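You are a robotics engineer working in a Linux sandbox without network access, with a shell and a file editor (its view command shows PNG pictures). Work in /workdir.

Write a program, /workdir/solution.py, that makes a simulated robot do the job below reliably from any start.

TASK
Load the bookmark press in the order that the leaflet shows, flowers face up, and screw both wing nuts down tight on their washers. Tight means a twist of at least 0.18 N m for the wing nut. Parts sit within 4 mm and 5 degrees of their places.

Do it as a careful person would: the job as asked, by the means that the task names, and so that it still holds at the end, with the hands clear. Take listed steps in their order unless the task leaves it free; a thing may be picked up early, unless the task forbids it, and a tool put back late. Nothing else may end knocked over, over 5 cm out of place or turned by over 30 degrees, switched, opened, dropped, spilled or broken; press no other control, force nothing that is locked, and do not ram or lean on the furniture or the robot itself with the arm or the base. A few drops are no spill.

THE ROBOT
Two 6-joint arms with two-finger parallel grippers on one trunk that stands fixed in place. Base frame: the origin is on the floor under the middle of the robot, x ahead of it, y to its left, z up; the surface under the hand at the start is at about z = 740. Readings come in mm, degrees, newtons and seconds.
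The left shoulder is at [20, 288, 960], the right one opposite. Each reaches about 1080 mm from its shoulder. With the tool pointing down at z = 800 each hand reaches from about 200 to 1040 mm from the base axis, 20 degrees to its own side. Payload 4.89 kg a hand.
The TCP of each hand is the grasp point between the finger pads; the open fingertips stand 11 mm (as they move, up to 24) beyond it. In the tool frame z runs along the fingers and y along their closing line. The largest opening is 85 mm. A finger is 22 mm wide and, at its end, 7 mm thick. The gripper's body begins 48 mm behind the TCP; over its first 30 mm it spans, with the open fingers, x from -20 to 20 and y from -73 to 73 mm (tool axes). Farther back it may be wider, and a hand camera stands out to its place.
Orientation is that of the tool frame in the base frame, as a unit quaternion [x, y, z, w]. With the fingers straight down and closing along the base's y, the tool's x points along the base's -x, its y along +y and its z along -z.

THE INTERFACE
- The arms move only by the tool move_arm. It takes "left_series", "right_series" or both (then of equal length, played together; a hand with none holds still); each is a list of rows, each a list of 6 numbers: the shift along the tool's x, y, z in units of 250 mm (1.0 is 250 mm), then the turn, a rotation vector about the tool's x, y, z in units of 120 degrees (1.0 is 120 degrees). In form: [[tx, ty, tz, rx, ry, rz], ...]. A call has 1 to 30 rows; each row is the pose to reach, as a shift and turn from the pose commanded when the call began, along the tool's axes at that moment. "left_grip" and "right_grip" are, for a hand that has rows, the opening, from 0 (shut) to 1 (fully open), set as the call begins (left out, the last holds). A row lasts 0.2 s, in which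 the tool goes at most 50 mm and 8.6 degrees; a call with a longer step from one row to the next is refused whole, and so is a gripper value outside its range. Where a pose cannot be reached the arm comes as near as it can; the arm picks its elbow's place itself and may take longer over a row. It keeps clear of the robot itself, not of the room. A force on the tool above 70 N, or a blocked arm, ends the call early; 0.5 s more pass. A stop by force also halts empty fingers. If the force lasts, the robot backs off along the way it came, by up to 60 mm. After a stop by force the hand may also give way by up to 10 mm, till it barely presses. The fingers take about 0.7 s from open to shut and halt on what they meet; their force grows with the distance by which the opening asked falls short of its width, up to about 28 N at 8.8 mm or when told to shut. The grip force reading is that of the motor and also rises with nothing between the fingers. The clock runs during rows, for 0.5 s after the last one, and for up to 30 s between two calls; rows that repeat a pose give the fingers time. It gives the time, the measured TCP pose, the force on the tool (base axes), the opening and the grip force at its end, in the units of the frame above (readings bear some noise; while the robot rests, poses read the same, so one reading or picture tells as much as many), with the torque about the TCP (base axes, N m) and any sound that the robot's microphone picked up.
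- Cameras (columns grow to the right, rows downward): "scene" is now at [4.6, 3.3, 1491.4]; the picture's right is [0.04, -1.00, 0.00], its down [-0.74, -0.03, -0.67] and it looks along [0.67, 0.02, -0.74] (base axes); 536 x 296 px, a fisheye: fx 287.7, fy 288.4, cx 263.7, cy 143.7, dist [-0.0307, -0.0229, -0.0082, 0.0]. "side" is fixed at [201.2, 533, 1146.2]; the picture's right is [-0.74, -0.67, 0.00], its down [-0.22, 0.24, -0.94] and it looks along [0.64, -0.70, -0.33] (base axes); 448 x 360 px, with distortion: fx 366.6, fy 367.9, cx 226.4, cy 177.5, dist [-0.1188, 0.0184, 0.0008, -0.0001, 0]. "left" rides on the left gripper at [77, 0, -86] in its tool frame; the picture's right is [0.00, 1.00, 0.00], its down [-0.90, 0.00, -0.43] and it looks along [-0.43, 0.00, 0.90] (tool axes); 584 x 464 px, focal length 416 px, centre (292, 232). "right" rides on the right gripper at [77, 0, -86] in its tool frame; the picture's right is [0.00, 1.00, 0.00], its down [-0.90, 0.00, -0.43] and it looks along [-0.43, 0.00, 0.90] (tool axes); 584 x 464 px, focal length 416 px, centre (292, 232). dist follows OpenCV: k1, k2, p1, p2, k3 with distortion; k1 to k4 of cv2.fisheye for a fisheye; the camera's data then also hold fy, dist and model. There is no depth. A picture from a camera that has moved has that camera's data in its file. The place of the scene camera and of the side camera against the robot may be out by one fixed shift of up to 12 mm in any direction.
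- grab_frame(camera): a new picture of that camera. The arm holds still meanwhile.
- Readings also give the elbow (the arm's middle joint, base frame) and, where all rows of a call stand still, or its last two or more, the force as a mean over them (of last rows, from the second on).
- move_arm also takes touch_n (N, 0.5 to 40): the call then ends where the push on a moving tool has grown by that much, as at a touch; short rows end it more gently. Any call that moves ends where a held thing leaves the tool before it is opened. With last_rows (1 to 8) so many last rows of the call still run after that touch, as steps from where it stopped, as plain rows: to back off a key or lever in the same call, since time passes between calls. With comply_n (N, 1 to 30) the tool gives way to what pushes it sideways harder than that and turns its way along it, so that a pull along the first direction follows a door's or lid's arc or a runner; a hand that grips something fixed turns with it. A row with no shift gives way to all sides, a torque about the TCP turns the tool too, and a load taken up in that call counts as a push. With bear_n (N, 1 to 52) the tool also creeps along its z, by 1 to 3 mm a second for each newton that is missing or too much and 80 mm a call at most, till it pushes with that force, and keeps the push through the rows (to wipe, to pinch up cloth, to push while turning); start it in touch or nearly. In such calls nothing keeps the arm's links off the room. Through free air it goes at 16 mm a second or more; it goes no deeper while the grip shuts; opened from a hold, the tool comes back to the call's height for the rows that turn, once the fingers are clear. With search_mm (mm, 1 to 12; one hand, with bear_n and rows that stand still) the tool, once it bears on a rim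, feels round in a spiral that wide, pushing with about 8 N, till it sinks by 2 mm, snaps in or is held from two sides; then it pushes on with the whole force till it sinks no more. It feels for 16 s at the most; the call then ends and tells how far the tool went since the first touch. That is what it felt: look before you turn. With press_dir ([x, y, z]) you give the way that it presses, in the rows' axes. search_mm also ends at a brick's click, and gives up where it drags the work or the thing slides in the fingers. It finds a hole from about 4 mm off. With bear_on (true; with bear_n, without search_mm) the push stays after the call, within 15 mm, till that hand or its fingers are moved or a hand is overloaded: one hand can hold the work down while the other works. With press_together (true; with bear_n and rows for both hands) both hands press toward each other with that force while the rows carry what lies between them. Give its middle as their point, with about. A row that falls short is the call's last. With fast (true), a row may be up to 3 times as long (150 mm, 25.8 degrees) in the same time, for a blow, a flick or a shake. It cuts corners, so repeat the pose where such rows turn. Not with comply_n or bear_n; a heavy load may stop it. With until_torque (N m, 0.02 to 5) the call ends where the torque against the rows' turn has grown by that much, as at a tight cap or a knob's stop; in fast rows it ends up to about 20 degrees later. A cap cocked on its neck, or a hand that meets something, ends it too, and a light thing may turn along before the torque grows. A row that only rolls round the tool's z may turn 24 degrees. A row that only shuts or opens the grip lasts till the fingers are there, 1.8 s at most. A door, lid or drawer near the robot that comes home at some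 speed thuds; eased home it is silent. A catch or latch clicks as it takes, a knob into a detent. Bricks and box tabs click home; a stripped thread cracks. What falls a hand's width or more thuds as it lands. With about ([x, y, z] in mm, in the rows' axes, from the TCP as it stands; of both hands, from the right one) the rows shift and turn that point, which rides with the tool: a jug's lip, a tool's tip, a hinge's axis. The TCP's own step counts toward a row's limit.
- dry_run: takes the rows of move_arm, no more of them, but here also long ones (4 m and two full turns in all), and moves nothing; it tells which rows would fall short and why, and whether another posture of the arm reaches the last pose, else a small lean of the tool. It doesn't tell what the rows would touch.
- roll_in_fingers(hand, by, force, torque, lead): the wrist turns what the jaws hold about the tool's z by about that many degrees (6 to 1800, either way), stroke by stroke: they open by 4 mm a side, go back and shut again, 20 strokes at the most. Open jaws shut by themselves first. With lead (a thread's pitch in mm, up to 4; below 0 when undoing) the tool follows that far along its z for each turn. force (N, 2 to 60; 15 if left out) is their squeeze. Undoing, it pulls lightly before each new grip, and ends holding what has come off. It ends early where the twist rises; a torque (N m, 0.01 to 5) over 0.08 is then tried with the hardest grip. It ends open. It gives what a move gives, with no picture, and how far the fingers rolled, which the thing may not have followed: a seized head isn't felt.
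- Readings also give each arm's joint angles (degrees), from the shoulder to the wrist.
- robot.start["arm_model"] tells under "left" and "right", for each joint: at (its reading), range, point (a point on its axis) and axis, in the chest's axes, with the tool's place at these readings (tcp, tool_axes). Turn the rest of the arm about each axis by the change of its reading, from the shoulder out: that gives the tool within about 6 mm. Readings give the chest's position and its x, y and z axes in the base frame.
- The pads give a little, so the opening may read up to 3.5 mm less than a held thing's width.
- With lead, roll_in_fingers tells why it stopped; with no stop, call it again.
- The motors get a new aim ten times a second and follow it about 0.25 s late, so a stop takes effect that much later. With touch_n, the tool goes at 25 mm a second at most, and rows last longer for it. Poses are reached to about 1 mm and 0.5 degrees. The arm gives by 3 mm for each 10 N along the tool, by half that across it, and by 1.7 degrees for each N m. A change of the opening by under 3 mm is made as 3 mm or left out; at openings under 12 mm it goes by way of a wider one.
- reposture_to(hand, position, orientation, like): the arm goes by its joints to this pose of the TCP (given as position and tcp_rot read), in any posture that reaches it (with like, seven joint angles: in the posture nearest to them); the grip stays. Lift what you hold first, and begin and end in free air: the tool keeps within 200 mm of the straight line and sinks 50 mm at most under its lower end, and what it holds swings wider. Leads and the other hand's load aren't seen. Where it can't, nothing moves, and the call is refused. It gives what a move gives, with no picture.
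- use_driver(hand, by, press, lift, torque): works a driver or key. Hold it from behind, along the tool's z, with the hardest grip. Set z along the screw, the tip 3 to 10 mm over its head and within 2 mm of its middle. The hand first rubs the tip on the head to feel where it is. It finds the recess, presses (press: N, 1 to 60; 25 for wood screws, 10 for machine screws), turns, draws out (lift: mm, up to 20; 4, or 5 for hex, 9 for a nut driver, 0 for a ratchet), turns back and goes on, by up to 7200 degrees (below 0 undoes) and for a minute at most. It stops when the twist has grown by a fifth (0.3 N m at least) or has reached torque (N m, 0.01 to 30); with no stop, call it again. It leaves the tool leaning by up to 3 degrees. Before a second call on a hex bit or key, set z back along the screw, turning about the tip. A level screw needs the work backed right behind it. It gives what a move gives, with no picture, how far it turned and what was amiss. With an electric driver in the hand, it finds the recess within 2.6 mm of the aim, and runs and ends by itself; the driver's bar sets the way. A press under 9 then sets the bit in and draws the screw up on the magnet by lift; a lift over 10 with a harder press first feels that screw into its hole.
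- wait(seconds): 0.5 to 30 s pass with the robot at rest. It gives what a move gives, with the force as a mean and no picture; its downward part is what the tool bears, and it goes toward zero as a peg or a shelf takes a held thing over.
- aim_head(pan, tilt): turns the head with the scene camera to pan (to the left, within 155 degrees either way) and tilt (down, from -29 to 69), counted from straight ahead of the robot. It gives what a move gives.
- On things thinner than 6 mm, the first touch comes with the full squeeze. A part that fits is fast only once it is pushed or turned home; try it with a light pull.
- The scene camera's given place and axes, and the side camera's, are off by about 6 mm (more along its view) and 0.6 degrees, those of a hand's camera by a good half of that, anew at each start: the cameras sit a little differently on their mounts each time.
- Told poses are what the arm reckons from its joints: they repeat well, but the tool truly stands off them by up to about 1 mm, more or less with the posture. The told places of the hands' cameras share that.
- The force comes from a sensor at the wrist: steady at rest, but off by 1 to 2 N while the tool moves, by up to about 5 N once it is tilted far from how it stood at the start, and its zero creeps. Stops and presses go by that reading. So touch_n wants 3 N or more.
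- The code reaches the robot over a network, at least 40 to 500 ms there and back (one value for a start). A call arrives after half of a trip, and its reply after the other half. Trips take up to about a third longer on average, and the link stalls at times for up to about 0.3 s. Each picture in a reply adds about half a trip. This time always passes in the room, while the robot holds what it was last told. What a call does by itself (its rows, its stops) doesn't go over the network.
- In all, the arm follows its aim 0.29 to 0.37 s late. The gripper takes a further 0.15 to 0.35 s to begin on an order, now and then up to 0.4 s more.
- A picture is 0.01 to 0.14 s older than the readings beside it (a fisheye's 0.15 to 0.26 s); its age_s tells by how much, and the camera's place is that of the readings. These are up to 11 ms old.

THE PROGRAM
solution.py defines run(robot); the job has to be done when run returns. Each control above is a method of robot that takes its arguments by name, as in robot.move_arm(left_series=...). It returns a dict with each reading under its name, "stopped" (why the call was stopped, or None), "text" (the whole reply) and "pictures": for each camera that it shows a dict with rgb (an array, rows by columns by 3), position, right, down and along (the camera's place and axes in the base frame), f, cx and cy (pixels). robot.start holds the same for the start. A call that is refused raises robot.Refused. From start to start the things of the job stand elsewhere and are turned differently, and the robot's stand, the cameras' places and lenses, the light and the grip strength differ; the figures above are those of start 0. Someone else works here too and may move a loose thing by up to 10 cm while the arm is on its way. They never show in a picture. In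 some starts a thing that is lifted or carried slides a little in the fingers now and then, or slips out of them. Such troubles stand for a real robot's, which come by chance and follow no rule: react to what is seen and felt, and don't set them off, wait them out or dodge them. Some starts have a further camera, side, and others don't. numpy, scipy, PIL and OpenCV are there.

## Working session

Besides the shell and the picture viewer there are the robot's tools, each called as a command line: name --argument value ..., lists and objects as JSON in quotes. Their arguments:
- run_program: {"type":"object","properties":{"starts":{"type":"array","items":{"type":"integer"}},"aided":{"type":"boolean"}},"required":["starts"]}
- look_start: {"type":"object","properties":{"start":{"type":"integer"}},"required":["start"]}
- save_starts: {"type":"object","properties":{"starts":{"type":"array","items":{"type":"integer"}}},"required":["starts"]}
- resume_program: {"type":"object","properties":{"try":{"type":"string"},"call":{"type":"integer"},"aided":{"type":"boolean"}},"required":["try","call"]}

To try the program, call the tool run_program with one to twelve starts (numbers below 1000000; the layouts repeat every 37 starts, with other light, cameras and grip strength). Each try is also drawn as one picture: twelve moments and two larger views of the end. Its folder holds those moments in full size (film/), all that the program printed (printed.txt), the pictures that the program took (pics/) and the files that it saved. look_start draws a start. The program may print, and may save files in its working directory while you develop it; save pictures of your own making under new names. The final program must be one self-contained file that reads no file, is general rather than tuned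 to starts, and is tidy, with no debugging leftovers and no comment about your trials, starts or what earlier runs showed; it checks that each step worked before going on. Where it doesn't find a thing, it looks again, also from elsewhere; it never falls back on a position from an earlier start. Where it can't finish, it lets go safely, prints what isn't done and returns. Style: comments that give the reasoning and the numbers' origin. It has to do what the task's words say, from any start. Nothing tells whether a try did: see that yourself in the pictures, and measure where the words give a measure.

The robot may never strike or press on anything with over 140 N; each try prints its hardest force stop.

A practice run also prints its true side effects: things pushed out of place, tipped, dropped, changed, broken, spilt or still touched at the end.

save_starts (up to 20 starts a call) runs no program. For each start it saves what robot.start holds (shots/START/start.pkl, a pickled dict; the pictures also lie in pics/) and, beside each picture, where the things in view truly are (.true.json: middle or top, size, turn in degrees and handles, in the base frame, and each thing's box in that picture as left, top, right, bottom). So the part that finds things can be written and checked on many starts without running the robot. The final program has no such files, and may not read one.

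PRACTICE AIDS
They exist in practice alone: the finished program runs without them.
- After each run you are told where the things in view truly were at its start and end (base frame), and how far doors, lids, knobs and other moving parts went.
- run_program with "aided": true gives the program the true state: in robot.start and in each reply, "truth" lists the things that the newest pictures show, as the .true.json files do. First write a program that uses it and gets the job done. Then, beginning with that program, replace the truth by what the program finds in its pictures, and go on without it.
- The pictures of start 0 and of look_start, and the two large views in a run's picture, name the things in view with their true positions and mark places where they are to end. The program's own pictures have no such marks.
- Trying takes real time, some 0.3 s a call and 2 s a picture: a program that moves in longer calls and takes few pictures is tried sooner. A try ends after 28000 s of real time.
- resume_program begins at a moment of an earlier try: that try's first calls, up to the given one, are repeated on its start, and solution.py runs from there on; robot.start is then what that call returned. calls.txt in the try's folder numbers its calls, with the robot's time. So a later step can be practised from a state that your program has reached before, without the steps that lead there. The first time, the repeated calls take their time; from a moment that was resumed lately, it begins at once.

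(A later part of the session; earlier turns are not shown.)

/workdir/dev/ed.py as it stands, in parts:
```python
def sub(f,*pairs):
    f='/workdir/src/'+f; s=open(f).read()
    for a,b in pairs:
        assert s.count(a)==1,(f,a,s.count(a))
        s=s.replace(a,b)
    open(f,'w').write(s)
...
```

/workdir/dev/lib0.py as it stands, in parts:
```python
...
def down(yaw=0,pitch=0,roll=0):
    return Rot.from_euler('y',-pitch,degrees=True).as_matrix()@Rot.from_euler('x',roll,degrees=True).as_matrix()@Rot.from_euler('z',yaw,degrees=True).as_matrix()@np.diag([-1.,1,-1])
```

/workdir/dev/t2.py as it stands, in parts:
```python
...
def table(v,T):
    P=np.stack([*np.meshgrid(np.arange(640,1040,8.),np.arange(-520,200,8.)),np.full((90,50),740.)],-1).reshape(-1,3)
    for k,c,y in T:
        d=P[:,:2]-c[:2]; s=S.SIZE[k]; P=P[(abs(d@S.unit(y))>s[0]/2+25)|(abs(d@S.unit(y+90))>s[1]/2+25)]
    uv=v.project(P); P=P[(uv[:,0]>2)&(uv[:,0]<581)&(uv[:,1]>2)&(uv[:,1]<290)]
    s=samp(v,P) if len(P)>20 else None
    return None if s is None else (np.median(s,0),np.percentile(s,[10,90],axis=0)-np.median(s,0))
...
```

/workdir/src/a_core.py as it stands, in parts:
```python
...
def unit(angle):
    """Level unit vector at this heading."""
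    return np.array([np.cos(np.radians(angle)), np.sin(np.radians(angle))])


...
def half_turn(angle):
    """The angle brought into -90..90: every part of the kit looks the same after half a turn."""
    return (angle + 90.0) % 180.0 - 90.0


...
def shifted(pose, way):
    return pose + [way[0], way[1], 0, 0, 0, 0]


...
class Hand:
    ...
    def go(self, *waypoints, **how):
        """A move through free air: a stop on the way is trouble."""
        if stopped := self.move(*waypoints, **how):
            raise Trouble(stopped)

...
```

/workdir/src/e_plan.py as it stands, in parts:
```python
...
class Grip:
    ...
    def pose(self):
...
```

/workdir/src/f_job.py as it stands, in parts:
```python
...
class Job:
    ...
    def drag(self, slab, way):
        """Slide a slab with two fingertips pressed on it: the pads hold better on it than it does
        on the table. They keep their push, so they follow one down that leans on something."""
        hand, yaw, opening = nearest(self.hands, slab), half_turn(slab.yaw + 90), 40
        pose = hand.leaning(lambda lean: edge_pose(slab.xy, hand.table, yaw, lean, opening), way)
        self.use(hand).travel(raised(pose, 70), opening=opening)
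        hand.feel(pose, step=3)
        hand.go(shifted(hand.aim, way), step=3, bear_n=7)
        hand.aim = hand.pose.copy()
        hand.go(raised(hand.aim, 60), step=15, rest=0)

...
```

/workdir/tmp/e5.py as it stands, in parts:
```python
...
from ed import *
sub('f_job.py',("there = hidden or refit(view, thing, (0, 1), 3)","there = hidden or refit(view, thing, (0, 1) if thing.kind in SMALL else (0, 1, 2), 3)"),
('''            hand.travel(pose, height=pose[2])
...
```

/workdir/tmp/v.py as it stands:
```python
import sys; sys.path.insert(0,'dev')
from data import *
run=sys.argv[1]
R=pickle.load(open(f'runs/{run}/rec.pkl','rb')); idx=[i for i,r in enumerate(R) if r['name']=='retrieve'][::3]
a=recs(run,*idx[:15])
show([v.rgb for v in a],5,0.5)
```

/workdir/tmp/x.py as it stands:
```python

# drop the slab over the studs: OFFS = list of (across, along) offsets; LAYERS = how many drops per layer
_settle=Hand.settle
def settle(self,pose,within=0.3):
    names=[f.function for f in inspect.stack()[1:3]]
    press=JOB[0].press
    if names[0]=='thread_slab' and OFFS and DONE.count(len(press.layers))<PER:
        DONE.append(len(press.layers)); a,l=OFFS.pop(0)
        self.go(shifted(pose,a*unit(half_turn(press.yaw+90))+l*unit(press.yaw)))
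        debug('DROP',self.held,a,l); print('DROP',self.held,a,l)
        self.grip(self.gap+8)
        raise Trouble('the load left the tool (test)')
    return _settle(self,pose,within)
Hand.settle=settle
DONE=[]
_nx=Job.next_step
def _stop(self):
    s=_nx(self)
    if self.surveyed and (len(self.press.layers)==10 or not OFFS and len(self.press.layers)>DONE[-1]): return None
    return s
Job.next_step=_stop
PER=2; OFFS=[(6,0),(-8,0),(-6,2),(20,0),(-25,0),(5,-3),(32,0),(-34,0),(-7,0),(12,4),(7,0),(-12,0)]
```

```bash
cd /workdir && python tmp/v.py 038_start143; grep -v "^   >> view\|grab_frame" runs/038_start143/log.txt | awk '/drag|>> fallen|ways/{p=1} {print}' | grep -A1 "drag\|>> fallen \[ *[0-9]\|ways\|STEP" | grep -v "^--" | cut -c1-230 | sed -n 1,120p
```

```text
   >> STEP 0 put on layer 4 (card)
#1 travel<park<use move_arm {'right_series': '15 rows to [373.5, 38.1, -210.0, 0.2, -0.2, 70.0]'}
   >> STEP 16 look over the table
#17 grip<still_holds<let_go move_arm {'left_series': '6 rows to [0.0, 0.0, 0.0, 0.0, 0.0, 0.0]', 'left_grip': 0.0}
   >> fallen [ 741.17 -168.55  759.03  -29.88    2.48 -105.72] card False
   >> ways []
   >> drag [46.63 18.04]
#26 travel<park<use move_arm {'left_series': '13 rows to [-348.6, 288.3, -60.8, 0.0, -0.0, 70.0]'}
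#27 travel<drag<retrieve_slab move_arm {'right_series': '15 rows to [-212.0, 318.3, 187.2, -0.0, 0.0, 15.7]', 'right_grip': 0.47}
   t=375.5 p=[ 751.9 -171.9  832.4  -15.6    0.1    0.1] F=[-1.1, 0.3, 0.1] T=[-0.06, -0.16, -0.01] gap=40.1 
#28 feel<drag<retrieve_slab move_arm {'right_series': '26 rows to [0.1, 0.0, 70.0, 0.0, 0.0, 0.0]', 'touch_n': 3.5}
   t=379.8 p=[ 752.4 -171.9  786.1  -16.1    0.1    0.2] F=[-0.1, 0.6, 0.4] T=[-0.09, -0.03, -0.02] gap=40.1 NOTE ["stopped in row 19 (right hand): the force on the tool changed by as much as was asked; the commanded pose now lies
#29 drag<retrieve_slab<retrieve move_arm {'right_series': '19 rows to [-39.8, 30.3, 0.2, 0.0, 0.0, 0.0]', 'bear_n': 7}
   t=384.4 p=[ 798.3 -153.1  762.2  -16.1    0.     0. ] F=[-4.1, -0.3, 6.6] T=[-0.07, 0.08, -0.03] gap=40.1 
#30 drag<retrieve_slab<retrieve move_arm {'right_series': '5 rows to [0.0, 0.0, -60.0, 0.0, 0.0, 0.0]'}
   t=386.2 p=[ 798.2 -153.2  819.7  -16.1    0.1    0.1] F=[-0.4, -0.1, -0.8] T=[0.02, -0.04, -0.03] gap=40.1 
   >> STEP 30 look over the table
#31 grip<let_go<survey move_arm {'right_series': '6 rows to [0.0, 0.0, 0.0, 0.0, 0.0, 0.0]', 'right_grip': 0.64}
   >> fallen [ 741.1  -167.66  759.08  -29.21    2.07 -106.42] card False
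   >> ways []
   >> drag [46.85 17.47]
#40 travel<park<use move_arm {'left_series': '14 rows to [-428.0, 120.4, -86.2, -4.4, 0.1, 94.9]'}
#41 travel<drag<retrieve_slab move_arm {'right_series': '15 rows to [-211.7, 319.2, 187.2, 0.0, 0.0, 16.5]', 'right_grip': 0.47}
   t=415.2 p=[ 751.8 -171.   831.4  -16.3    0.     0.1] F=[-0.1, -0.3, -0.5] T=[0.04, 0.01, -0.01] gap=40.1 
#42 feel<drag<retrieve_slab move_arm {'right_series': '26 rows to [0.0, 0.0, 69.7, 0.0, -0.0, 0.0]', 'touch_n': 3.5}
   t=419.4 p=[ 752.5 -170.8  786.1  -16.3    0.     0.2] F=[0.1, 0.1, 0.2] T=[-0.02, 0.0, -0.01] gap=40.1 NOTE ["stopped in row 18 (right hand): the force on the tool changed by as much as was asked; the commanded pose now lies on
#43 drag<retrieve_slab<retrieve move_arm {'right_series': '19 rows to [-40.1, 29.9, 0.1, 0.0, 0.0, 0.0]', 'bear_n': 7}
   t=424.0 p=[ 798.5 -153.3  762.4  -16.2   -0.    -0.2] F=[-4.8, -1.3, 9.6] T=[0.01, 0.03, 0.0] gap=40.5 
#44 drag<retrieve_slab<retrieve move_arm {'right_series': '5 rows to [-0.0, -0.2, -60.0, 0.0, 0.0, 0.0]'}
   t=425.8 p=[ 798.4 -153.4  817.5  -16.3    0.1   -0.2] F=[0.1, 0.3, -0.1] T=[-0.05, 0.02, -0.03] gap=40.1 
   >> STEP 44 look over the table
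#45 grip<let_go<survey move_arm {'right_series': '6 rows to [0.0, 0.0, 0.0, 0.0, 0.0, 0.0]', 'right_grip': 0.64}
   >> fallen [ 742.63 -166.54  758.26  -28.08    1.54 -107.01] card False
   >> ways []
   >> drag [47.03 16.99]
#54 travel<park<use move_arm {'left_series': '13 rows to [-231.8, 374.7, -60.9, -0.0, -0.0, 50.0]'}
#55 travel<drag<retrieve_slab move_arm {'right_series': '15 rows to [-212.9, 320.3, 187.5, 0.1, -0.0, 16.9]', 'right_grip': 0.47}
   t=455.8 p=[ 753.2 -170.   832.5  -16.7    0.     0.1] F=[-0.3, -0.2, 0.4] T=[0.03, -0.02, -0.02] gap=40.1 
#56 feel<drag<retrieve_slab move_arm {'right_series': '26 rows to [0.0, 0.0, 70.0, 0.0, -0.0, 0.1]', 'touch_n': 3.5}
   t=460.1 p=[ 753.9 -169.9  785.9  -16.7    0.     0.2] F=[0.1, 0.3, 0.8] T=[-0.04, 0.01, -0.02] gap=40.1 NOTE ["stopped in row 18 (right hand): the force on the tool changed by as much as was asked; the commanded pose now lies o
#57 drag<retrieve_slab<retrieve move_arm {'right_series': '19 rows to [-40.2, 29.8, 0.1, 0.0, 0.0, 0.0]', 'bear_n': 7}
   t=464.7 p=[ 799.8 -153.2  762.3  -16.7    0.     0. ] F=[-3.1, -0.5, 9.0] T=[-0.14, 0.08, -0.04] gap=40.5 
#58 drag<retrieve_slab<retrieve move_arm {'right_series': '5 rows to [0.0, 0.0, -60.0, 0.0, 0.0, 0.0]'}
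   t=466.4 p=[ 800.7 -153.1  818.2  -16.7    0.     0.1] F=[-0.3, 0.2, 0.1] T=[-0.03, -0.03, -0.04] gap=40.1 
   >> STEP 58 look over the table
#59 grip<let_go<survey move_arm {'right_series': '6 rows to [0.0, 0.0, 0.0, 0.0, 0.0, 0.0]', 'right_grip': 0.64}
   >> fallen [ 744.23 -164.83  758.47  -27.1     0.6  -108.64] card False
   >> ways []
   >> drag [41.15 12.51]
#68 travel<park<use move_arm {'left_series': '16 rows to [-445.9, -18.2, -87.0, -4.7, -0.8, 114.9]'}
#69 travel<drag<retrieve_slab move_arm {'right_series': '15 rows to [-214.5, 321.4, 187.7, 0.0, 0.1, 18.6]', 'right_grip': 0.47}
   t=496.6 p=[ 754.3 -168.   832.2  -18.8   -0.2   -0.1] F=[-0.1, 0.3, -0.2] T=[-0.04, 0.01, -0.02] gap=40.1 
#70 feel<drag<retrieve_slab move_arm {'right_series': '26 rows to [-0.2, -0.0, 69.9, -0.0, -0.1, -0.0]', 'touch_n': 3.5}
   t=500.8 p=[ 754.4 -168.9  785.6  -18.8   -0.2    0. ] F=[0.4, 0.2, 0.8] T=[-0.02, 0.0, -0.03] gap=40.1 NOTE ["stopped in row 18 (right hand): the force on the tool changed by as much as was asked; the commanded pose now lies on
#71 drag<retrieve_slab<retrieve move_arm {'right_series': '17 rows to [-34.9, 25.1, -0.2, 0.0, 0.0, 0.0]', 'bear_n': 7}
   t=505.0 p=[ 795.2 -156.1  762.9  -18.8   -0.2   -0.1] F=[-0.2, -0.2, 0.1] T=[0.02, -0.01, -0.02] gap=40.1 
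#72 drag<retrieve_slab<retrieve move_arm {'right_series': '5 rows to [0.2, -0.2, -60.0, 0.0, 0.0, 0.0]'}
   t=506.8 p=[ 795.2 -155.9  822.5  -18.8   -0.2   -0.1] F=[-0.6, -0.3, -0.3] T=[0.02, -0.08, -0.04] gap=40.1 
   >> STEP 72 look over the table
#73 grip<let_go<survey move_arm {'right_series': '6 rows to [0.0, 0.0, 0.0, 0.0, 0.0, 0.0]', 'right_grip': 0.64}
   >> fallen [ 745.84 -164.15  758.17  -26.3     0.46 -108.7 ] card False
   >> ways []
   >> drag [41.17 12.46]
#82 travel<park<use move_arm {'left_series': '13 rows to [-348.9, 288.0, -60.7, 0.0, 0.0, 70.1]'}
#83 travel<drag<retrieve_slab move_arm {'right_series': '15 rows to [-216.4, 321.9, 187.8, 0.1, 0.0, 18.7]', 'right_grip': 0.47}
   t=536.8 p=[ 756.4 -167.7  831.6  -18.5    0.3    0.2] F=[0.0, 0.5, 0.4] T=[-0.08, 0.02, -0.02] gap=40.1 
#84 feel<drag<retrieve_slab move_arm {'right_series': '26 rows to [0.1, -0.1, 69.7, 0.1, 0.0, 0.0]', 'touch_n': 3.5}
   t=541.0 p=[ 756.9 -167.8  784.9  -18.5    0.3    0.2] F=[0.3, -0.3, 0.5] T=[0.04, -0.05, -0.04] gap=40.1 NOTE ["stopped in row 18 (right hand): the force on the tool changed by as much as was asked; the commanded pose now lies 
#85 drag<retrieve_slab<retrieve move_arm {'right_series': '17 rows to [-35.1, 24.9, 0.2, 0.0, 0.0, 0.0]', 'bear_n': 7}
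   t=545.2 p=[ 797.7 -155.8  762.8  -18.4    0.3    0.2] F=[-0.1, -0.2, -0.4] T=[0.03, 0.0, -0.03] gap=40.1 
#86 drag<retrieve_slab<retrieve move_arm {'right_series': '5 rows to [-0.2, 0.3, -60.0, 0.0, 0.0, 0.0]'}
   t=547.0 p=[ 797.8 -155.9  822.2  -18.5    0.3    0.2] F=[-0.2, -0.2, -0.5] T=[0.04, -0.02, -0.03] gap=40.1 
   >> STEP 86 look over the table
#87 grip<let_go<survey move_arm {'right_series': '6 rows to [0.0, 0.0, 0.0, 0.0, 0.0, 0.0]', 'right_grip': 0.64}
   >> STEP 142 look over the table
#143 travel<park<use move_arm {'right_series': '10 rows to [-24.6, -189.6, -1.3, -0.0, -0.0, -70.0]'}
   >> fallen [ 747.92 -164.31  757.62  -25.56    1.55 -108.28] card False
   >> ways []
   >> drag [37.81 50.7 ]
#150 travel<park<use move_arm {'left_series': '13 rows to [-231.5, 375.1, -60.6, 0.1, -0.0, 49.9]'}
#151 travel<drag<retrieve_slab move_arm {'right_series': '15 rows to [-218.2, 321.7, 187.8, 0.1, 0.0, 18.3]', 'right_grip': 0.47}
   t=696.4 p=[ 758.9 -167.7  832.1  -18.4    0.     0. ] F=[-0.3, -0.7, 0.4] T=[0.09, -0.02, -0.03] gap=40.1 
#152 feel<drag<retrieve_slab move_arm {'right_series': '26 rows to [0.1, -0.1, 69.9, 0.0, 0.0, -0.0]', 'touch_n': 3.5}
   t=700.8 p=[ 759.5 -167.8  784.1  -18.4    0.     0.1] F=[0.5, -0.2, 1.4] T=[0.0, 0.01, -0.03] gap=40.1 NOTE ["stopped in row 19 (right hand): the force on the tool changed by as much as was asked; the commanded pose now lies on
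#153 drag<retrieve_slab<retrieve move_arm {'right_series': '24 rows to [-19.9, 60.0, 0.1, 0.0, 0.0, 0.0]', 'bear_n': 7}
   t=706.4 p=[ 796.4 -117.7  776.4  -18.3   -0.    -0.1] F=[-0.8, -2.6, 6.8] T=[0.05, -0.04, -0.01] gap=40.5 
#154 drag<retrieve_slab<retrieve move_arm {'right_series': '5 rows to [-0.0, -0.1, -60.0, 0.0, 0.0, 0.0]'}
   t=708.1 p=[ 796.1 -117.2  834.5  -18.4    0.     0. ] F=[-0.1, -0.1, 0.1] T=[0.0, 0.0, -0.04] gap=40.1 
   >> STEP 154 look over the table
#155 grip<let_go<survey move_arm {'right_series': '6 rows to [0.0, 0.0, 0.0, 0.0, 0.0, 0.0]', 'right_grip': 0.64}
   >> fallen [ 759.8  -139.3   756.32  -23.81    3.12 -105.99] card False
   >> ways []
   >> drag [45.37 49.42]
#164 travel<park<use move_arm {'left_series': '16 rows to [-446.1, -18.3, -86.3, -4.7, -0.7, 114.9]'}
#165 travel<drag<retrieve_slab move_arm {'right_series': '16 rows to [-229.9, 347.9, 187.0, -0.0, 0.0, 15.9]', 'right_grip': 0.47}
   t=737.9 p=[ 770.3 -141.6  832.2  -15.7    0.3   -0. ] F=[0.2, 0.3, 0.6] T=[-0.05, 0.06, -0.04] gap=40.1 
#166 feel<drag<retrieve_slab move_arm {'right_series': '26 rows to [0.0, -0.2, 69.9, 0.0, 0.1, 0.1]', 'touch_n': 3.5}
   t=742.2 p=[ 770.5 -141.5  784.6  -15.7    0.3   -0. ] F=[0.0, -0.3, 0.6] T=[0.04, -0.05, -0.05] gap=40.1 NOTE ["stopped in row 19 (right hand): the force on the tool changed by as much as was asked; the commanded pose now lies 
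#167 drag<retrieve_slab<retrieve move_arm {'right_series': '25 rows to [-30.3, 59.9, 0.2, 0.0, 0.0, 0.0]', 'bear_n': 7}
   t=748.0 p=[815.3 -93.  772.6 -15.7  -0.4  -0.2] F=[-1.4, -2.1, 5.6] T=[-0.05, 0.02, -0.01] gap=40.5 
#168 drag<retrieve_slab<retrieve move_arm {'right_series': '5 rows to [0.3, -0.3, -60.0, 0.0, 0.0, 0.0]'}
   t=749.8 p=[815.1 -92.9 829.8 -15.7  -0.2  -0.1] F=[-0.1, -0.3, 0.0] T=[0.06, 0.0, -0.03] gap=40.1 
   >> STEP 168 look over the table
#169 grip<let_go<survey move_arm {'right_series': '6 rows to [0.0, 0.0, 0.0, 0.0, 0.0, 0.0]', 'right_grip': 0.64}
   >> fallen [ 768.85 -122.03  752.43  -15.21    3.04 -104.72] card False
   >> ways []
   >> drag [49.1  49.14]
#178 travel<park<use move_arm {'left_series': '13 rows to [-348.5, 288.4, -60.9, -0.0, 0.0, 69.9]'}
#179 travel<drag<retrieve_slab move_arm {'right_series': '16 rows to [-239.0, 365.1, 187.0, 0.0, 0.1, 14.6]', 'right_grip': 0.47}
   t=779.8 p=[ 778.9 -124.3  831.6  -14.6    0.     0. ] F=[-1.0, -0.1, 1.0] T=[0.03, -0.13, -0.02] gap=40.1 
#180 feel<drag<retrieve_slab move_arm {'right_series': '26 rows to [-0.2, -0.1, 69.8, 0.0, 0.0, 0.0]', 'touch_n': 3.5}
   t=784.5 p=[ 779.8 -124.4  779.8  -14.6   -0.1    0.1] F=[-0.6, -0.6, 1.2] T=[0.08, -0.09, -0.03] gap=40.1 NOTE ["stopped in row 20 (right hand): the force on the tool changed by as much as was asked; the commanded pose now lies
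#181 drag<retrieve_slab<retrieve move_arm {'right_series': '26 rows to [-35.1, 59.9, 0.0, 0.0, 0.0, 0.0]', 'bear_n': 7}
   t=790.5 p=[829.3 -76.8 772.  -14.6  -0.   -0.3] F=[-1.7, -2.3, 7.9] T=[-0.09, 0.04, -0.02] gap=40.5 
#182 drag<retrieve_slab<retrieve move_arm {'right_series': '5 rows to [-0.0, -0.4, -60.0, 0.0, 0.0, 0.0]'}
   t=792.2 p=[828.3 -75.7 828.1 -14.6   0.    0. ] F=[-0.2, -0.6, -0.4] T=[0.08, -0.01, -0.04] gap=40.1 
   >> STEP 182 look over the table
#183 grip<let_go<survey move_arm {'right_series': '6 rows to [0.0, 0.0, 0.0, 0.0, 0.0, 0.0]', 'right_grip': 0.64}
   >> fallen [ 808.69  -83.45  746.96   -4.14   -3.43 -105.21] card False
   >> ways [(0.2, array([ 809.98,  -83.37,  763.91, -105.39,   -4.44,   -0.56]), 54.0), (0.2, array([809.98, -83.37, 763.91,  74.61,  -4.44,  -0.56]), 54.0), (1.0, array([ 815.55,  -63.45,  764.68, -105.33,   -4.9 ,   -2.22]), 54.
```

View /workdir/tmp/m.png

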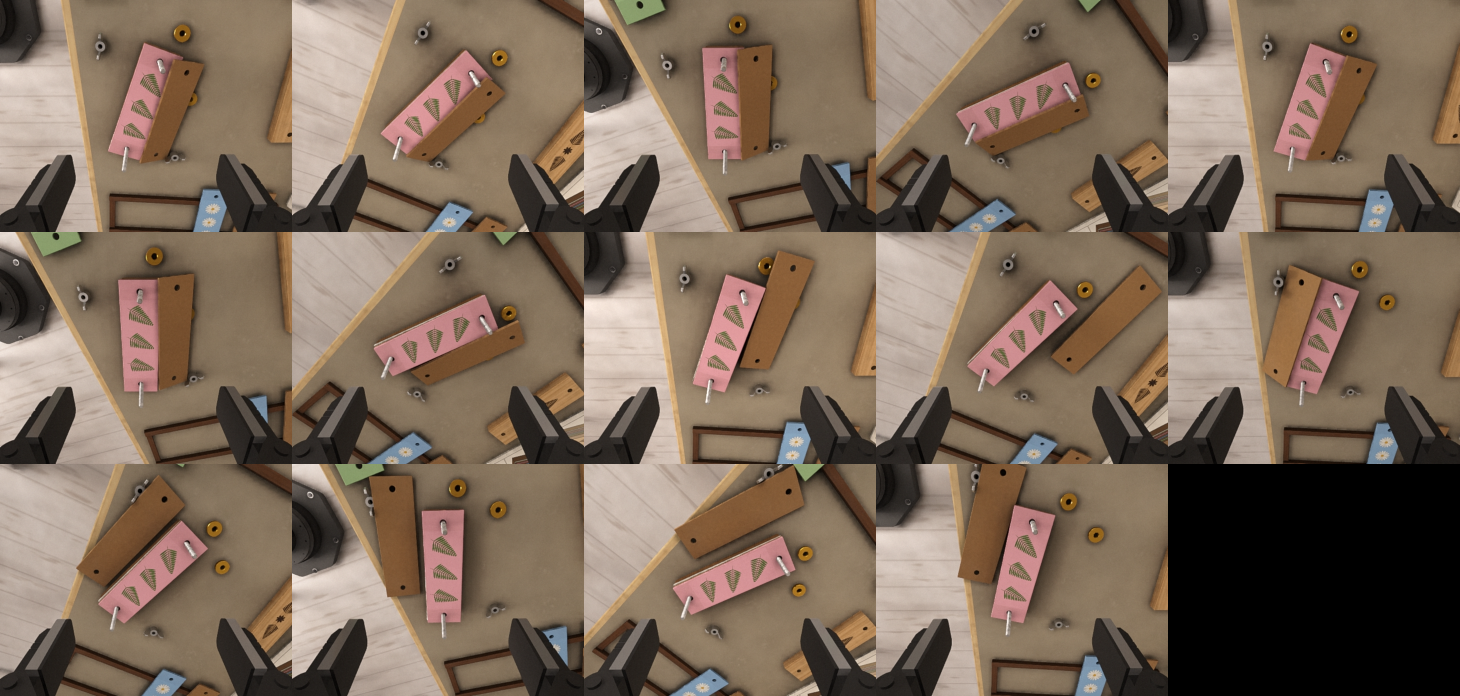

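```bash
cd /workdir && awk '/DROP card -8/{p=1} p' runs/038_start143/log.txt | grep -v "^   >> view\|grab_frame" | grep -A1 "drag\|>> fallen \[ *[0-9]\|ways\|STEP\|retrieve_slab\|stock" | grep -v "^--\|park<use" | cut -c1-200 | sed -n 1,100p
```

```text
   >> STEP 232 look over the table
#233 grip<still_holds<let_go move_arm {'left_series': '6 rows to [0.0, 0.0, 0.0, 0.0, 0.0, 0.0]', 'left_grip': 0.0}
   >> fallen [ 656.23 -134.87  755.65   34.03    0.01 -108.39] card False
   >> ways []
   >> drag [-3.21 53.76]
#243 travel<drag<retrieve_slab move_arm {'right_series': '15 rows to [-126.9, 351.5, 187.2, -0.0, 0.0, 18.4]', 'right_grip': 0.47}
   t=935.1 p=[ 666.1 -138.4  833.1  -18.4    0.     0. ] F=[0.1, -0.1, 0.5] T=[0.02, 0.03, -0.03] gap=40.1 
#244 feel<drag<retrieve_slab move_arm {'right_series': '26 rows to [-0.1, 0.1, 70.1, 0.0, 0.0, -0.0]', 'touch_n': 3.5}
   t=938.7 p=[ 666.8 -138.3  795.2  -18.4    0.     0. ] F=[-0.7, -0.8, 0.0] T=[0.12, -0.07, -0.03] gap=40.1 NOTE ["stopped in row 15 (right hand): the force on the tool changed by as much as was aske
#245 drag<retrieve_slab<retrieve move_arm {'right_series': '20 rows to [20.0, 50.0, 0.0, 0.0, 0.0, 0.0]', 'bear_n': 7}
   t=943.5 p=[664.1 -85.5 772.5 -18.4  -0.   -0.1] F=[-0.1, -3.6, 8.4] T=[-0.01, -0.02, -0.01] gap=40.5 
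#246 drag<retrieve_slab<retrieve move_arm {'right_series': '5 rows to [-0.0, -0.1, -60.0, 0.0, 0.0, 0.0]'}
   t=945.3 p=[663.1 -84.  829.1 -18.4   0.    0. ] F=[-0.5, -0.5, -0.8] T=[0.07, -0.03, -0.04] gap=40.1 
   >> STEP 246 look over the table
#247 grip<let_go<survey move_arm {'right_series': '6 rows to [0.0, 0.0, 0.0, 0.0, 0.0, 0.0]', 'right_grip': 0.64}
   >> fallen [ 648.39 -114.03  745.55  -10.22   -0.03 -109.24] card False
   >> ways []
   >> drag [ 5.16 29.97]
#257 travel<drag<retrieve_slab move_arm {'right_series': '15 rows to [-118.8, 372.0, 187.0, 0.0, -0.1, 19.2]', 'right_grip': 0.47}
   t=975.5 p=[ 658.9 -117.6  831.3  -19.1    0.     0.1] F=[-0.6, -0.3, 0.5] T=[0.05, -0.04, -0.02] gap=40.1 
#258 feel<drag<retrieve_slab move_arm {'right_series': '26 rows to [0.0, -0.1, 69.7, 0.0, -0.0, 0.0]', 'touch_n': 3.5}
   t=980.8 p=[ 659.  -117.5  771.4  -19.1    0.     0. ] F=[-0.9, -0.3, 1.0] T=[0.06, -0.08, -0.03] gap=40.1 NOTE ["stopped in row 23 (right hand): the force on the tool changed by as much as was aske
#259 drag<retrieve_slab<retrieve move_arm {'right_series': '13 rows to [4.9, 30.0, 0.0, 0.0, 0.0, 0.0]', 'bear_n': 7}
   t=984.1 p=[664.2 -88.4 771.3 -19.1   0.1  -0.1] F=[0.8, -4.2, 6.2] T=[0.1, 0.18, -0.02] gap=40.5 
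#260 drag<retrieve_slab<retrieve move_arm {'right_series': '5 rows to [-0.1, -0.1, -60.0, 0.0, 0.0, 0.0]'}
   t=985.9 p=[663.9 -88.  827.9 -19.1   0.    0.1] F=[-0.5, -0.6, -0.1] T=[0.1, -0.03, -0.04] gap=40.1 
   >> STEP 260 look over the table
#261 grip<let_go<survey move_arm {'right_series': '6 rows to [0.0, 0.0, 0.0, 0.0, 0.0, 0.0]', 'right_grip': 0.64}
   >> fallen [ 651.52  -90.18  745.47  -10.66    0.1  -108.83] card False
   >> ways [(3.7, array([ 674.52,  -34.65,  766.02, -108.81,  -10.08,    3.49]), 54.0), (3.7, array([674.52, -34.65, 766.02,  71.19, -10.08,   3.49]), 54.0)]
   >> drag [-7.85  7.96]
#271 travel<drag<retrieve_slab move_arm {'right_series': '16 rows to [-122.0, 395.6, 187.7, 0.1, 0.0, 18.8]', 'right_grip': 0.47}
   t=1016.7 p=[662.2 -93.4 831.2 -19.   -0.3   0.1] F=[0.2, -0.4, 0.3] T=[0.07, 0.06, -0.03] gap=40.1 
#272 feel<drag<retrieve_slab move_arm {'right_series': '26 rows to [-0.1, -0.1, 69.7, -0.0, -0.1, -0.0]', 'touch_n': 3.5}
   t=1021.9 p=[662.2 -93.7 771.3 -19.   -0.3   0.1] F=[-0.5, -0.1, 0.9] T=[0.04, -0.03, -0.02] gap=40.1 NOTE ["stopped in row 23 (right hand): the force on the tool changed by as much as was asked; th
#273 drag<retrieve_slab<retrieve move_arm {'right_series': '6 rows to [10.0, 5.0, 0.1, 0.0, 0.0, 0.0]', 'bear_n': 7}
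   t=1023.9 p=[655.2 -86.2 771.5 -18.9   0.1  -0. ] F=[2.0, -2.3, 7.0] T=[-0.03, -0.04, -0.01] gap=40.1 
#274 drag<retrieve_slab<retrieve move_arm {'right_series': '5 rows to [-0.1, 0.0, -60.0, 0.0, 0.0, 0.0]'}
   t=1025.7 p=[654.1 -85.8 828.2 -19.   -0.1  -0.1] F=[0.0, -0.4, 0.4] T=[0.06, 0.03, -0.03] gap=40.1 
   >> STEP 274 look over the table
#275 grip<let_go<survey move_arm {'right_series': '6 rows to [0.0, 0.0, 0.0, 0.0, 0.0, 0.0]', 'right_grip': 0.64}
   >> fallen [ 645.09  -83.95  745.94  -10.1     0.05 -108.6 ] card False
   >> ways [(1.9, array([ 648.54,  -85.13,  766.41, -108.6 ,   -9.55,    3.27]), 54.0), (1.9, array([648.54, -85.13, 766.41,  71.4 ,  -9.55,   3.27]), 54.0), (2.3, array([ 642.16, -104.09,  766.4 , -1
#284 travel<retrieve_slab<retrieve move_arm {'left_series': '30 rows to [-100.6, -3.7, 84.6, -13.9, 25.4, 221.3]', 'left_grip': 0.79}
   t=1055.5 p=[ 666.4  -91.2  870.5 -108.8   -9.6    3.3] F=[0.3, 0.6, -0.5] T=[-0.1, 0.0, 0.05] gap=67.3 
#285 travel<retrieve_slab<retrieve move_arm {'left_series': '2 rows to [-0.0, -0.1, -0.1, -0.0, -0.0, -0.0]', 'left_grip': 0.79}
   t=1056.7 p=[ 666.3  -91.   870.8 -108.6   -9.6    3.3] F=[0.6, 0.3, 0.0] T=[-0.09, 0.05, 0.03] gap=67.3 
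#286 feel<retrieve_slab<retrieve move_arm {'left_series': '29 rows to [-0.1, -0.0, 106.2, -0.0, -0.0, -0.0]', 'touch_n': 3.5}
   t=1062.1 p=[ 652.4  -87.2  786.9 -108.7   -9.3    3.2] F=[-0.5, 0.2, 0.9] T=[-0.02, -0.07, 0.01] gap=67.3 NOTE ["stopped in row 24 (left hand): the force on the tool changed by as much as was asked
#287 grip<retrieve_slab<retrieve move_arm {'left_series': '6 rows to [-0.0, -0.0, -0.4, 0.0, 0.0, 0.0]', 'left_grip': 0.0}
   t=1065.1 p=[ 652.2  -86.   787.  -108.8   -9.5    3.1] F=[0.2, 0.5, -0.3] T=[-0.09, 0.02, 0.03] gap=0.0 
   >> STEP 287 look over the table
#288 grip<let_go<survey move_arm {'left_series': '6 rows to [0.0, 0.0, 0.0, 0.0, 0.0, 0.0]', 'left_grip': 0.16}
   >> fallen [ 645.27  -83.87  745.55  -10.26    0.18 -108.61] card False
   >> ways [(2.3, array([ 648.76,  -85.11,  766.02, -108.59,   -9.67,    3.45]), 54.0), (2.3, array([648.76, -85.11, 766.02,  71.41,  -9.67,   3.45]), 54.0), (2.7, array([ 642.39, -104.04,  765.96, -1
#296 travel<retrieve_slab<retrieve move_arm {'left_series': '6 rows to [-89.9, 43.6, 88.1, -10.2, -0.0, -1.4]', 'left_grip': 0.79}
   t=1085.9 p=[666.7 -91.4 871.2  71.5  -9.8   3.6] F=[0.0, -0.1, -0.1] T=[-0.01, -0.04, 0.02] gap=66.6 
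#297 feel<retrieve_slab<retrieve move_arm {'left_series': '29 rows to [0.1, -0.1, 106.7, 0.0, 0.0, 0.0]', 'touch_n': 3.5}
   t=1091.1 p=[653.5 -86.7 791.9  71.5  -9.7   3.5] F=[-0.5, 0.6, 1.7] T=[-0.12, -0.03, 0.0] gap=66.6 NOTE ["stopped in row 23 (left hand): the force on the tool changed by as much as was asked; the c
#298 grip<retrieve_slab<retrieve move_arm {'left_series': '6 rows to [-0.0, -0.0, -0.4, 0.0, 0.0, 0.0]', 'left_grip': 0.0}
   t=1094.3 p=[653.7 -86.  792.7  71.6  -9.8   3.2] F=[0.1, 0.1, -0.2] T=[-0.06, 0.01, 0.02] gap=0.0 
   >> STEP 298 look over the table
#299 grip<let_go<survey move_arm {'left_series': '6 rows to [0.0, 0.0, 0.0, 0.0, 0.0, 0.0]', 'left_grip': 0.16}
   >> stock [ 683.36 -140.07  740.4     0.      0.    -99.29] pink [('blue', 837, -415), ('green', 649, 96), ('card', 922, -422), ('card', 905, 86), ('card', 629, -82), ('board', 942, -131), ('washer'
   >> STEP 317 put on layer 4 (card)
#318 travel<look_at_press<load_layer move_arm {'right_series': '14 rows to [3.0, 292.8, 147.3, -0.0, -0.0, -80.7]', 'right_grip': 1.0}
   >> STEP 321 look over the table
   >> stock [ 683.36 -139.85  740.4     0.      0.    -99.3 ] pink [('blue', 837, -415), ('green', 649, 96), ('card', 922, -422), ('card', 905, 86), ('card', 631, -82), ('board', 942, -131), ('washer'
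   >> STEP 339 put on layer 4 (card)
#340 travel<look_at_press<load_layer move_arm {'right_series': '14 rows to [2.6, 292.8, 147.7, 0.0, -0.0, -80.6]', 'right_grip': 1.0}
   >> STEP 343 look over the table
#344 travel<park move_arm {'right_series': '12 rows to [401.3, -14.6, -148.9, 0.0, 0.0, 75.3]'}
```

```bash
cd /workdir && python - <<'E'
import sys; sys.path.insert(0,'dev')
from ed import *
sub('f_job.py',('''        """Slide a slab with two fingertips pressed on it: the pads hold better on it than it does
        on the table. They keep their push, so they follow one down that leans on something."""
''','''        """Slide a slab with two fingertips pressed on it: the pads hold better on it than it does
        on the table."""
'''),('''        hand.go(shifted(hand.aim, way), step=3, bear_n=7)
        hand.aim = hand.pose.copy()
''','''        strokes = [way]
        if abs(half_turn(slab.place[3])) > 15:
            # The pads would just slide down one that leans. Rubbed to and fro, it works down.
            along = 25 * unit(slab.yaw)
            strokes = [way / 5 + along * share for share in (1, -2, 2, -2, 1)]
        for stroke in strokes:
            hand.go(shifted(hand.aim, stroke), step=3, bear_n=7)
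            hand.aim = hand.pose.copy()
'''))
E
sed -i 's/^PER=.*/PER=2; OFFS=[(6,0),(20,0),(5,-3),(32,0)]/' tmp/x.py
dev/mk.sh tmp/x.py 033_start143 170
```

```text
(no output)
```

resume_program --try "033_start143" --call 170

```text
start 143: the program ran to its end; ended at 1087 s after 362 calls; force stops 0; side effects: none; picture: runs/039_start143/film.png
truly, at the start (base frame, mm): press base middle [848.0, -149.0, 781.0], turned -83.0 degrees; white blotter middle [822.0, 87.0, 751.0], turned -89.0 degrees; cover card middle [907.0, 87.0, 751.0], turned -91.0 degrees; pink blotter middle [668.0, -401.0, 751.0], turned -96.0 degrees; cover card middle [753.0, -408.0, 751.0], turned -94.0 degrees; blue blotter middle [837.0, -415.0, 751.0], turned -94.0 degrees; cover card middle [922.0, -422.0, 751.0], turned -96.0 degrees; green blotter middle [652.0, 86.0, 751.0], turned -91.0 degrees; cover card middle [737.0, 87.0, 751.0], turned -89.0 degrees; top board middle [942.0, -131.0, 747.0], turned -89.0 degrees; thick washer middle [758.0, -50.0, 743.0], turned 81.0 degrees; thick washer middle [777.0, -145.0, 743.0], turned -76.0 degrees; wing nut middle [758.0, -253.0, 749.0], turned 13.0 degrees; wing nut middle [646.0, -65.0, 749.0], turned -101.0 degrees; batten rest middle [784.0, 87.0, 744.0], turned -90.0 degrees; batten rest middle [800.0, -412.0, 744.0], turned -95.0 degrees
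truly, at the end (base frame, mm): press base middle [699.0, -145.0, 781.0], turned -108.0 degrees; white blotter middle [699.0, -145.0, 758.0], turned -108.0 degrees; cover card middle [907.0, 87.0, 751.0], turned -91.0 degrees; pink blotter middle [699.0, -143.0, 766.0], turned -108.0 degrees; cover card middle [699.0, -143.0, 762.0], turned -108.0 degrees; blue blotter middle [837.0, -415.0, 751.0], turned -94.0 degrees; cover card middle [922.0, -422.0, 751.0], turned -96.0 degrees; green blotter middle [651.0, 86.0, 751.0], turned -91.0 degrees; cover card middle [718.0, 87.0, 751.0], turned -88.0 degrees; top board middle [942.0, -131.0, 747.0], turned -89.0 degrees; thick washer middle [758.0, -50.0, 743.0], turned 81.0 degrees; thick washer middle [799.0, -95.0, 743.0], turned -79.0 degrees; wing nut middle [759.0, -254.0, 749.0], turned 19.0 degrees; wing nut middle [646.0, -65.0, 749.0], turned -101.0 degrees; viola seed tin middle [758.0, -600.0, 748.0], turned -82.0 degrees; batten rest middle [800.0, -412.0, 744.0], turned -95.0 degrees
DROP card 6 0
While trying to put on layer 4 (card): the load left the tool (test)
While trying to look over the table: the fallen card had to be slid into the open first
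While trying to look over the table: the fallen card had to be slid into the open first
DROP card 20 0
While trying to put on layer 4 (card): the load left the tool (test)
While trying to look over the table: the fallen card had to be slid into the open first
While trying to put on layer 4 (card): the fingers met something beside the card
While trying to put on layer 4 (card): the fingers met something beside the card
While trying to put on layer 4 (card): the fingers met something beside the card
While trying to put on layer 4 (card): the fingers met something beside the card
While trying to put on layer 4 (card): the fingers met something beside the card
While trying to put on layer 4 (card): the fingers met something beside the card
While trying to put on layer 4 (card): the fingers met something beside the card
Not done: put on card, put on blue, put on card, put on green, put on card, put on board, put on a washer, put on a wing nut, tighten it, put on a washer, put on a wing nut, tighten it
end pink {1: [], -1: []}
```

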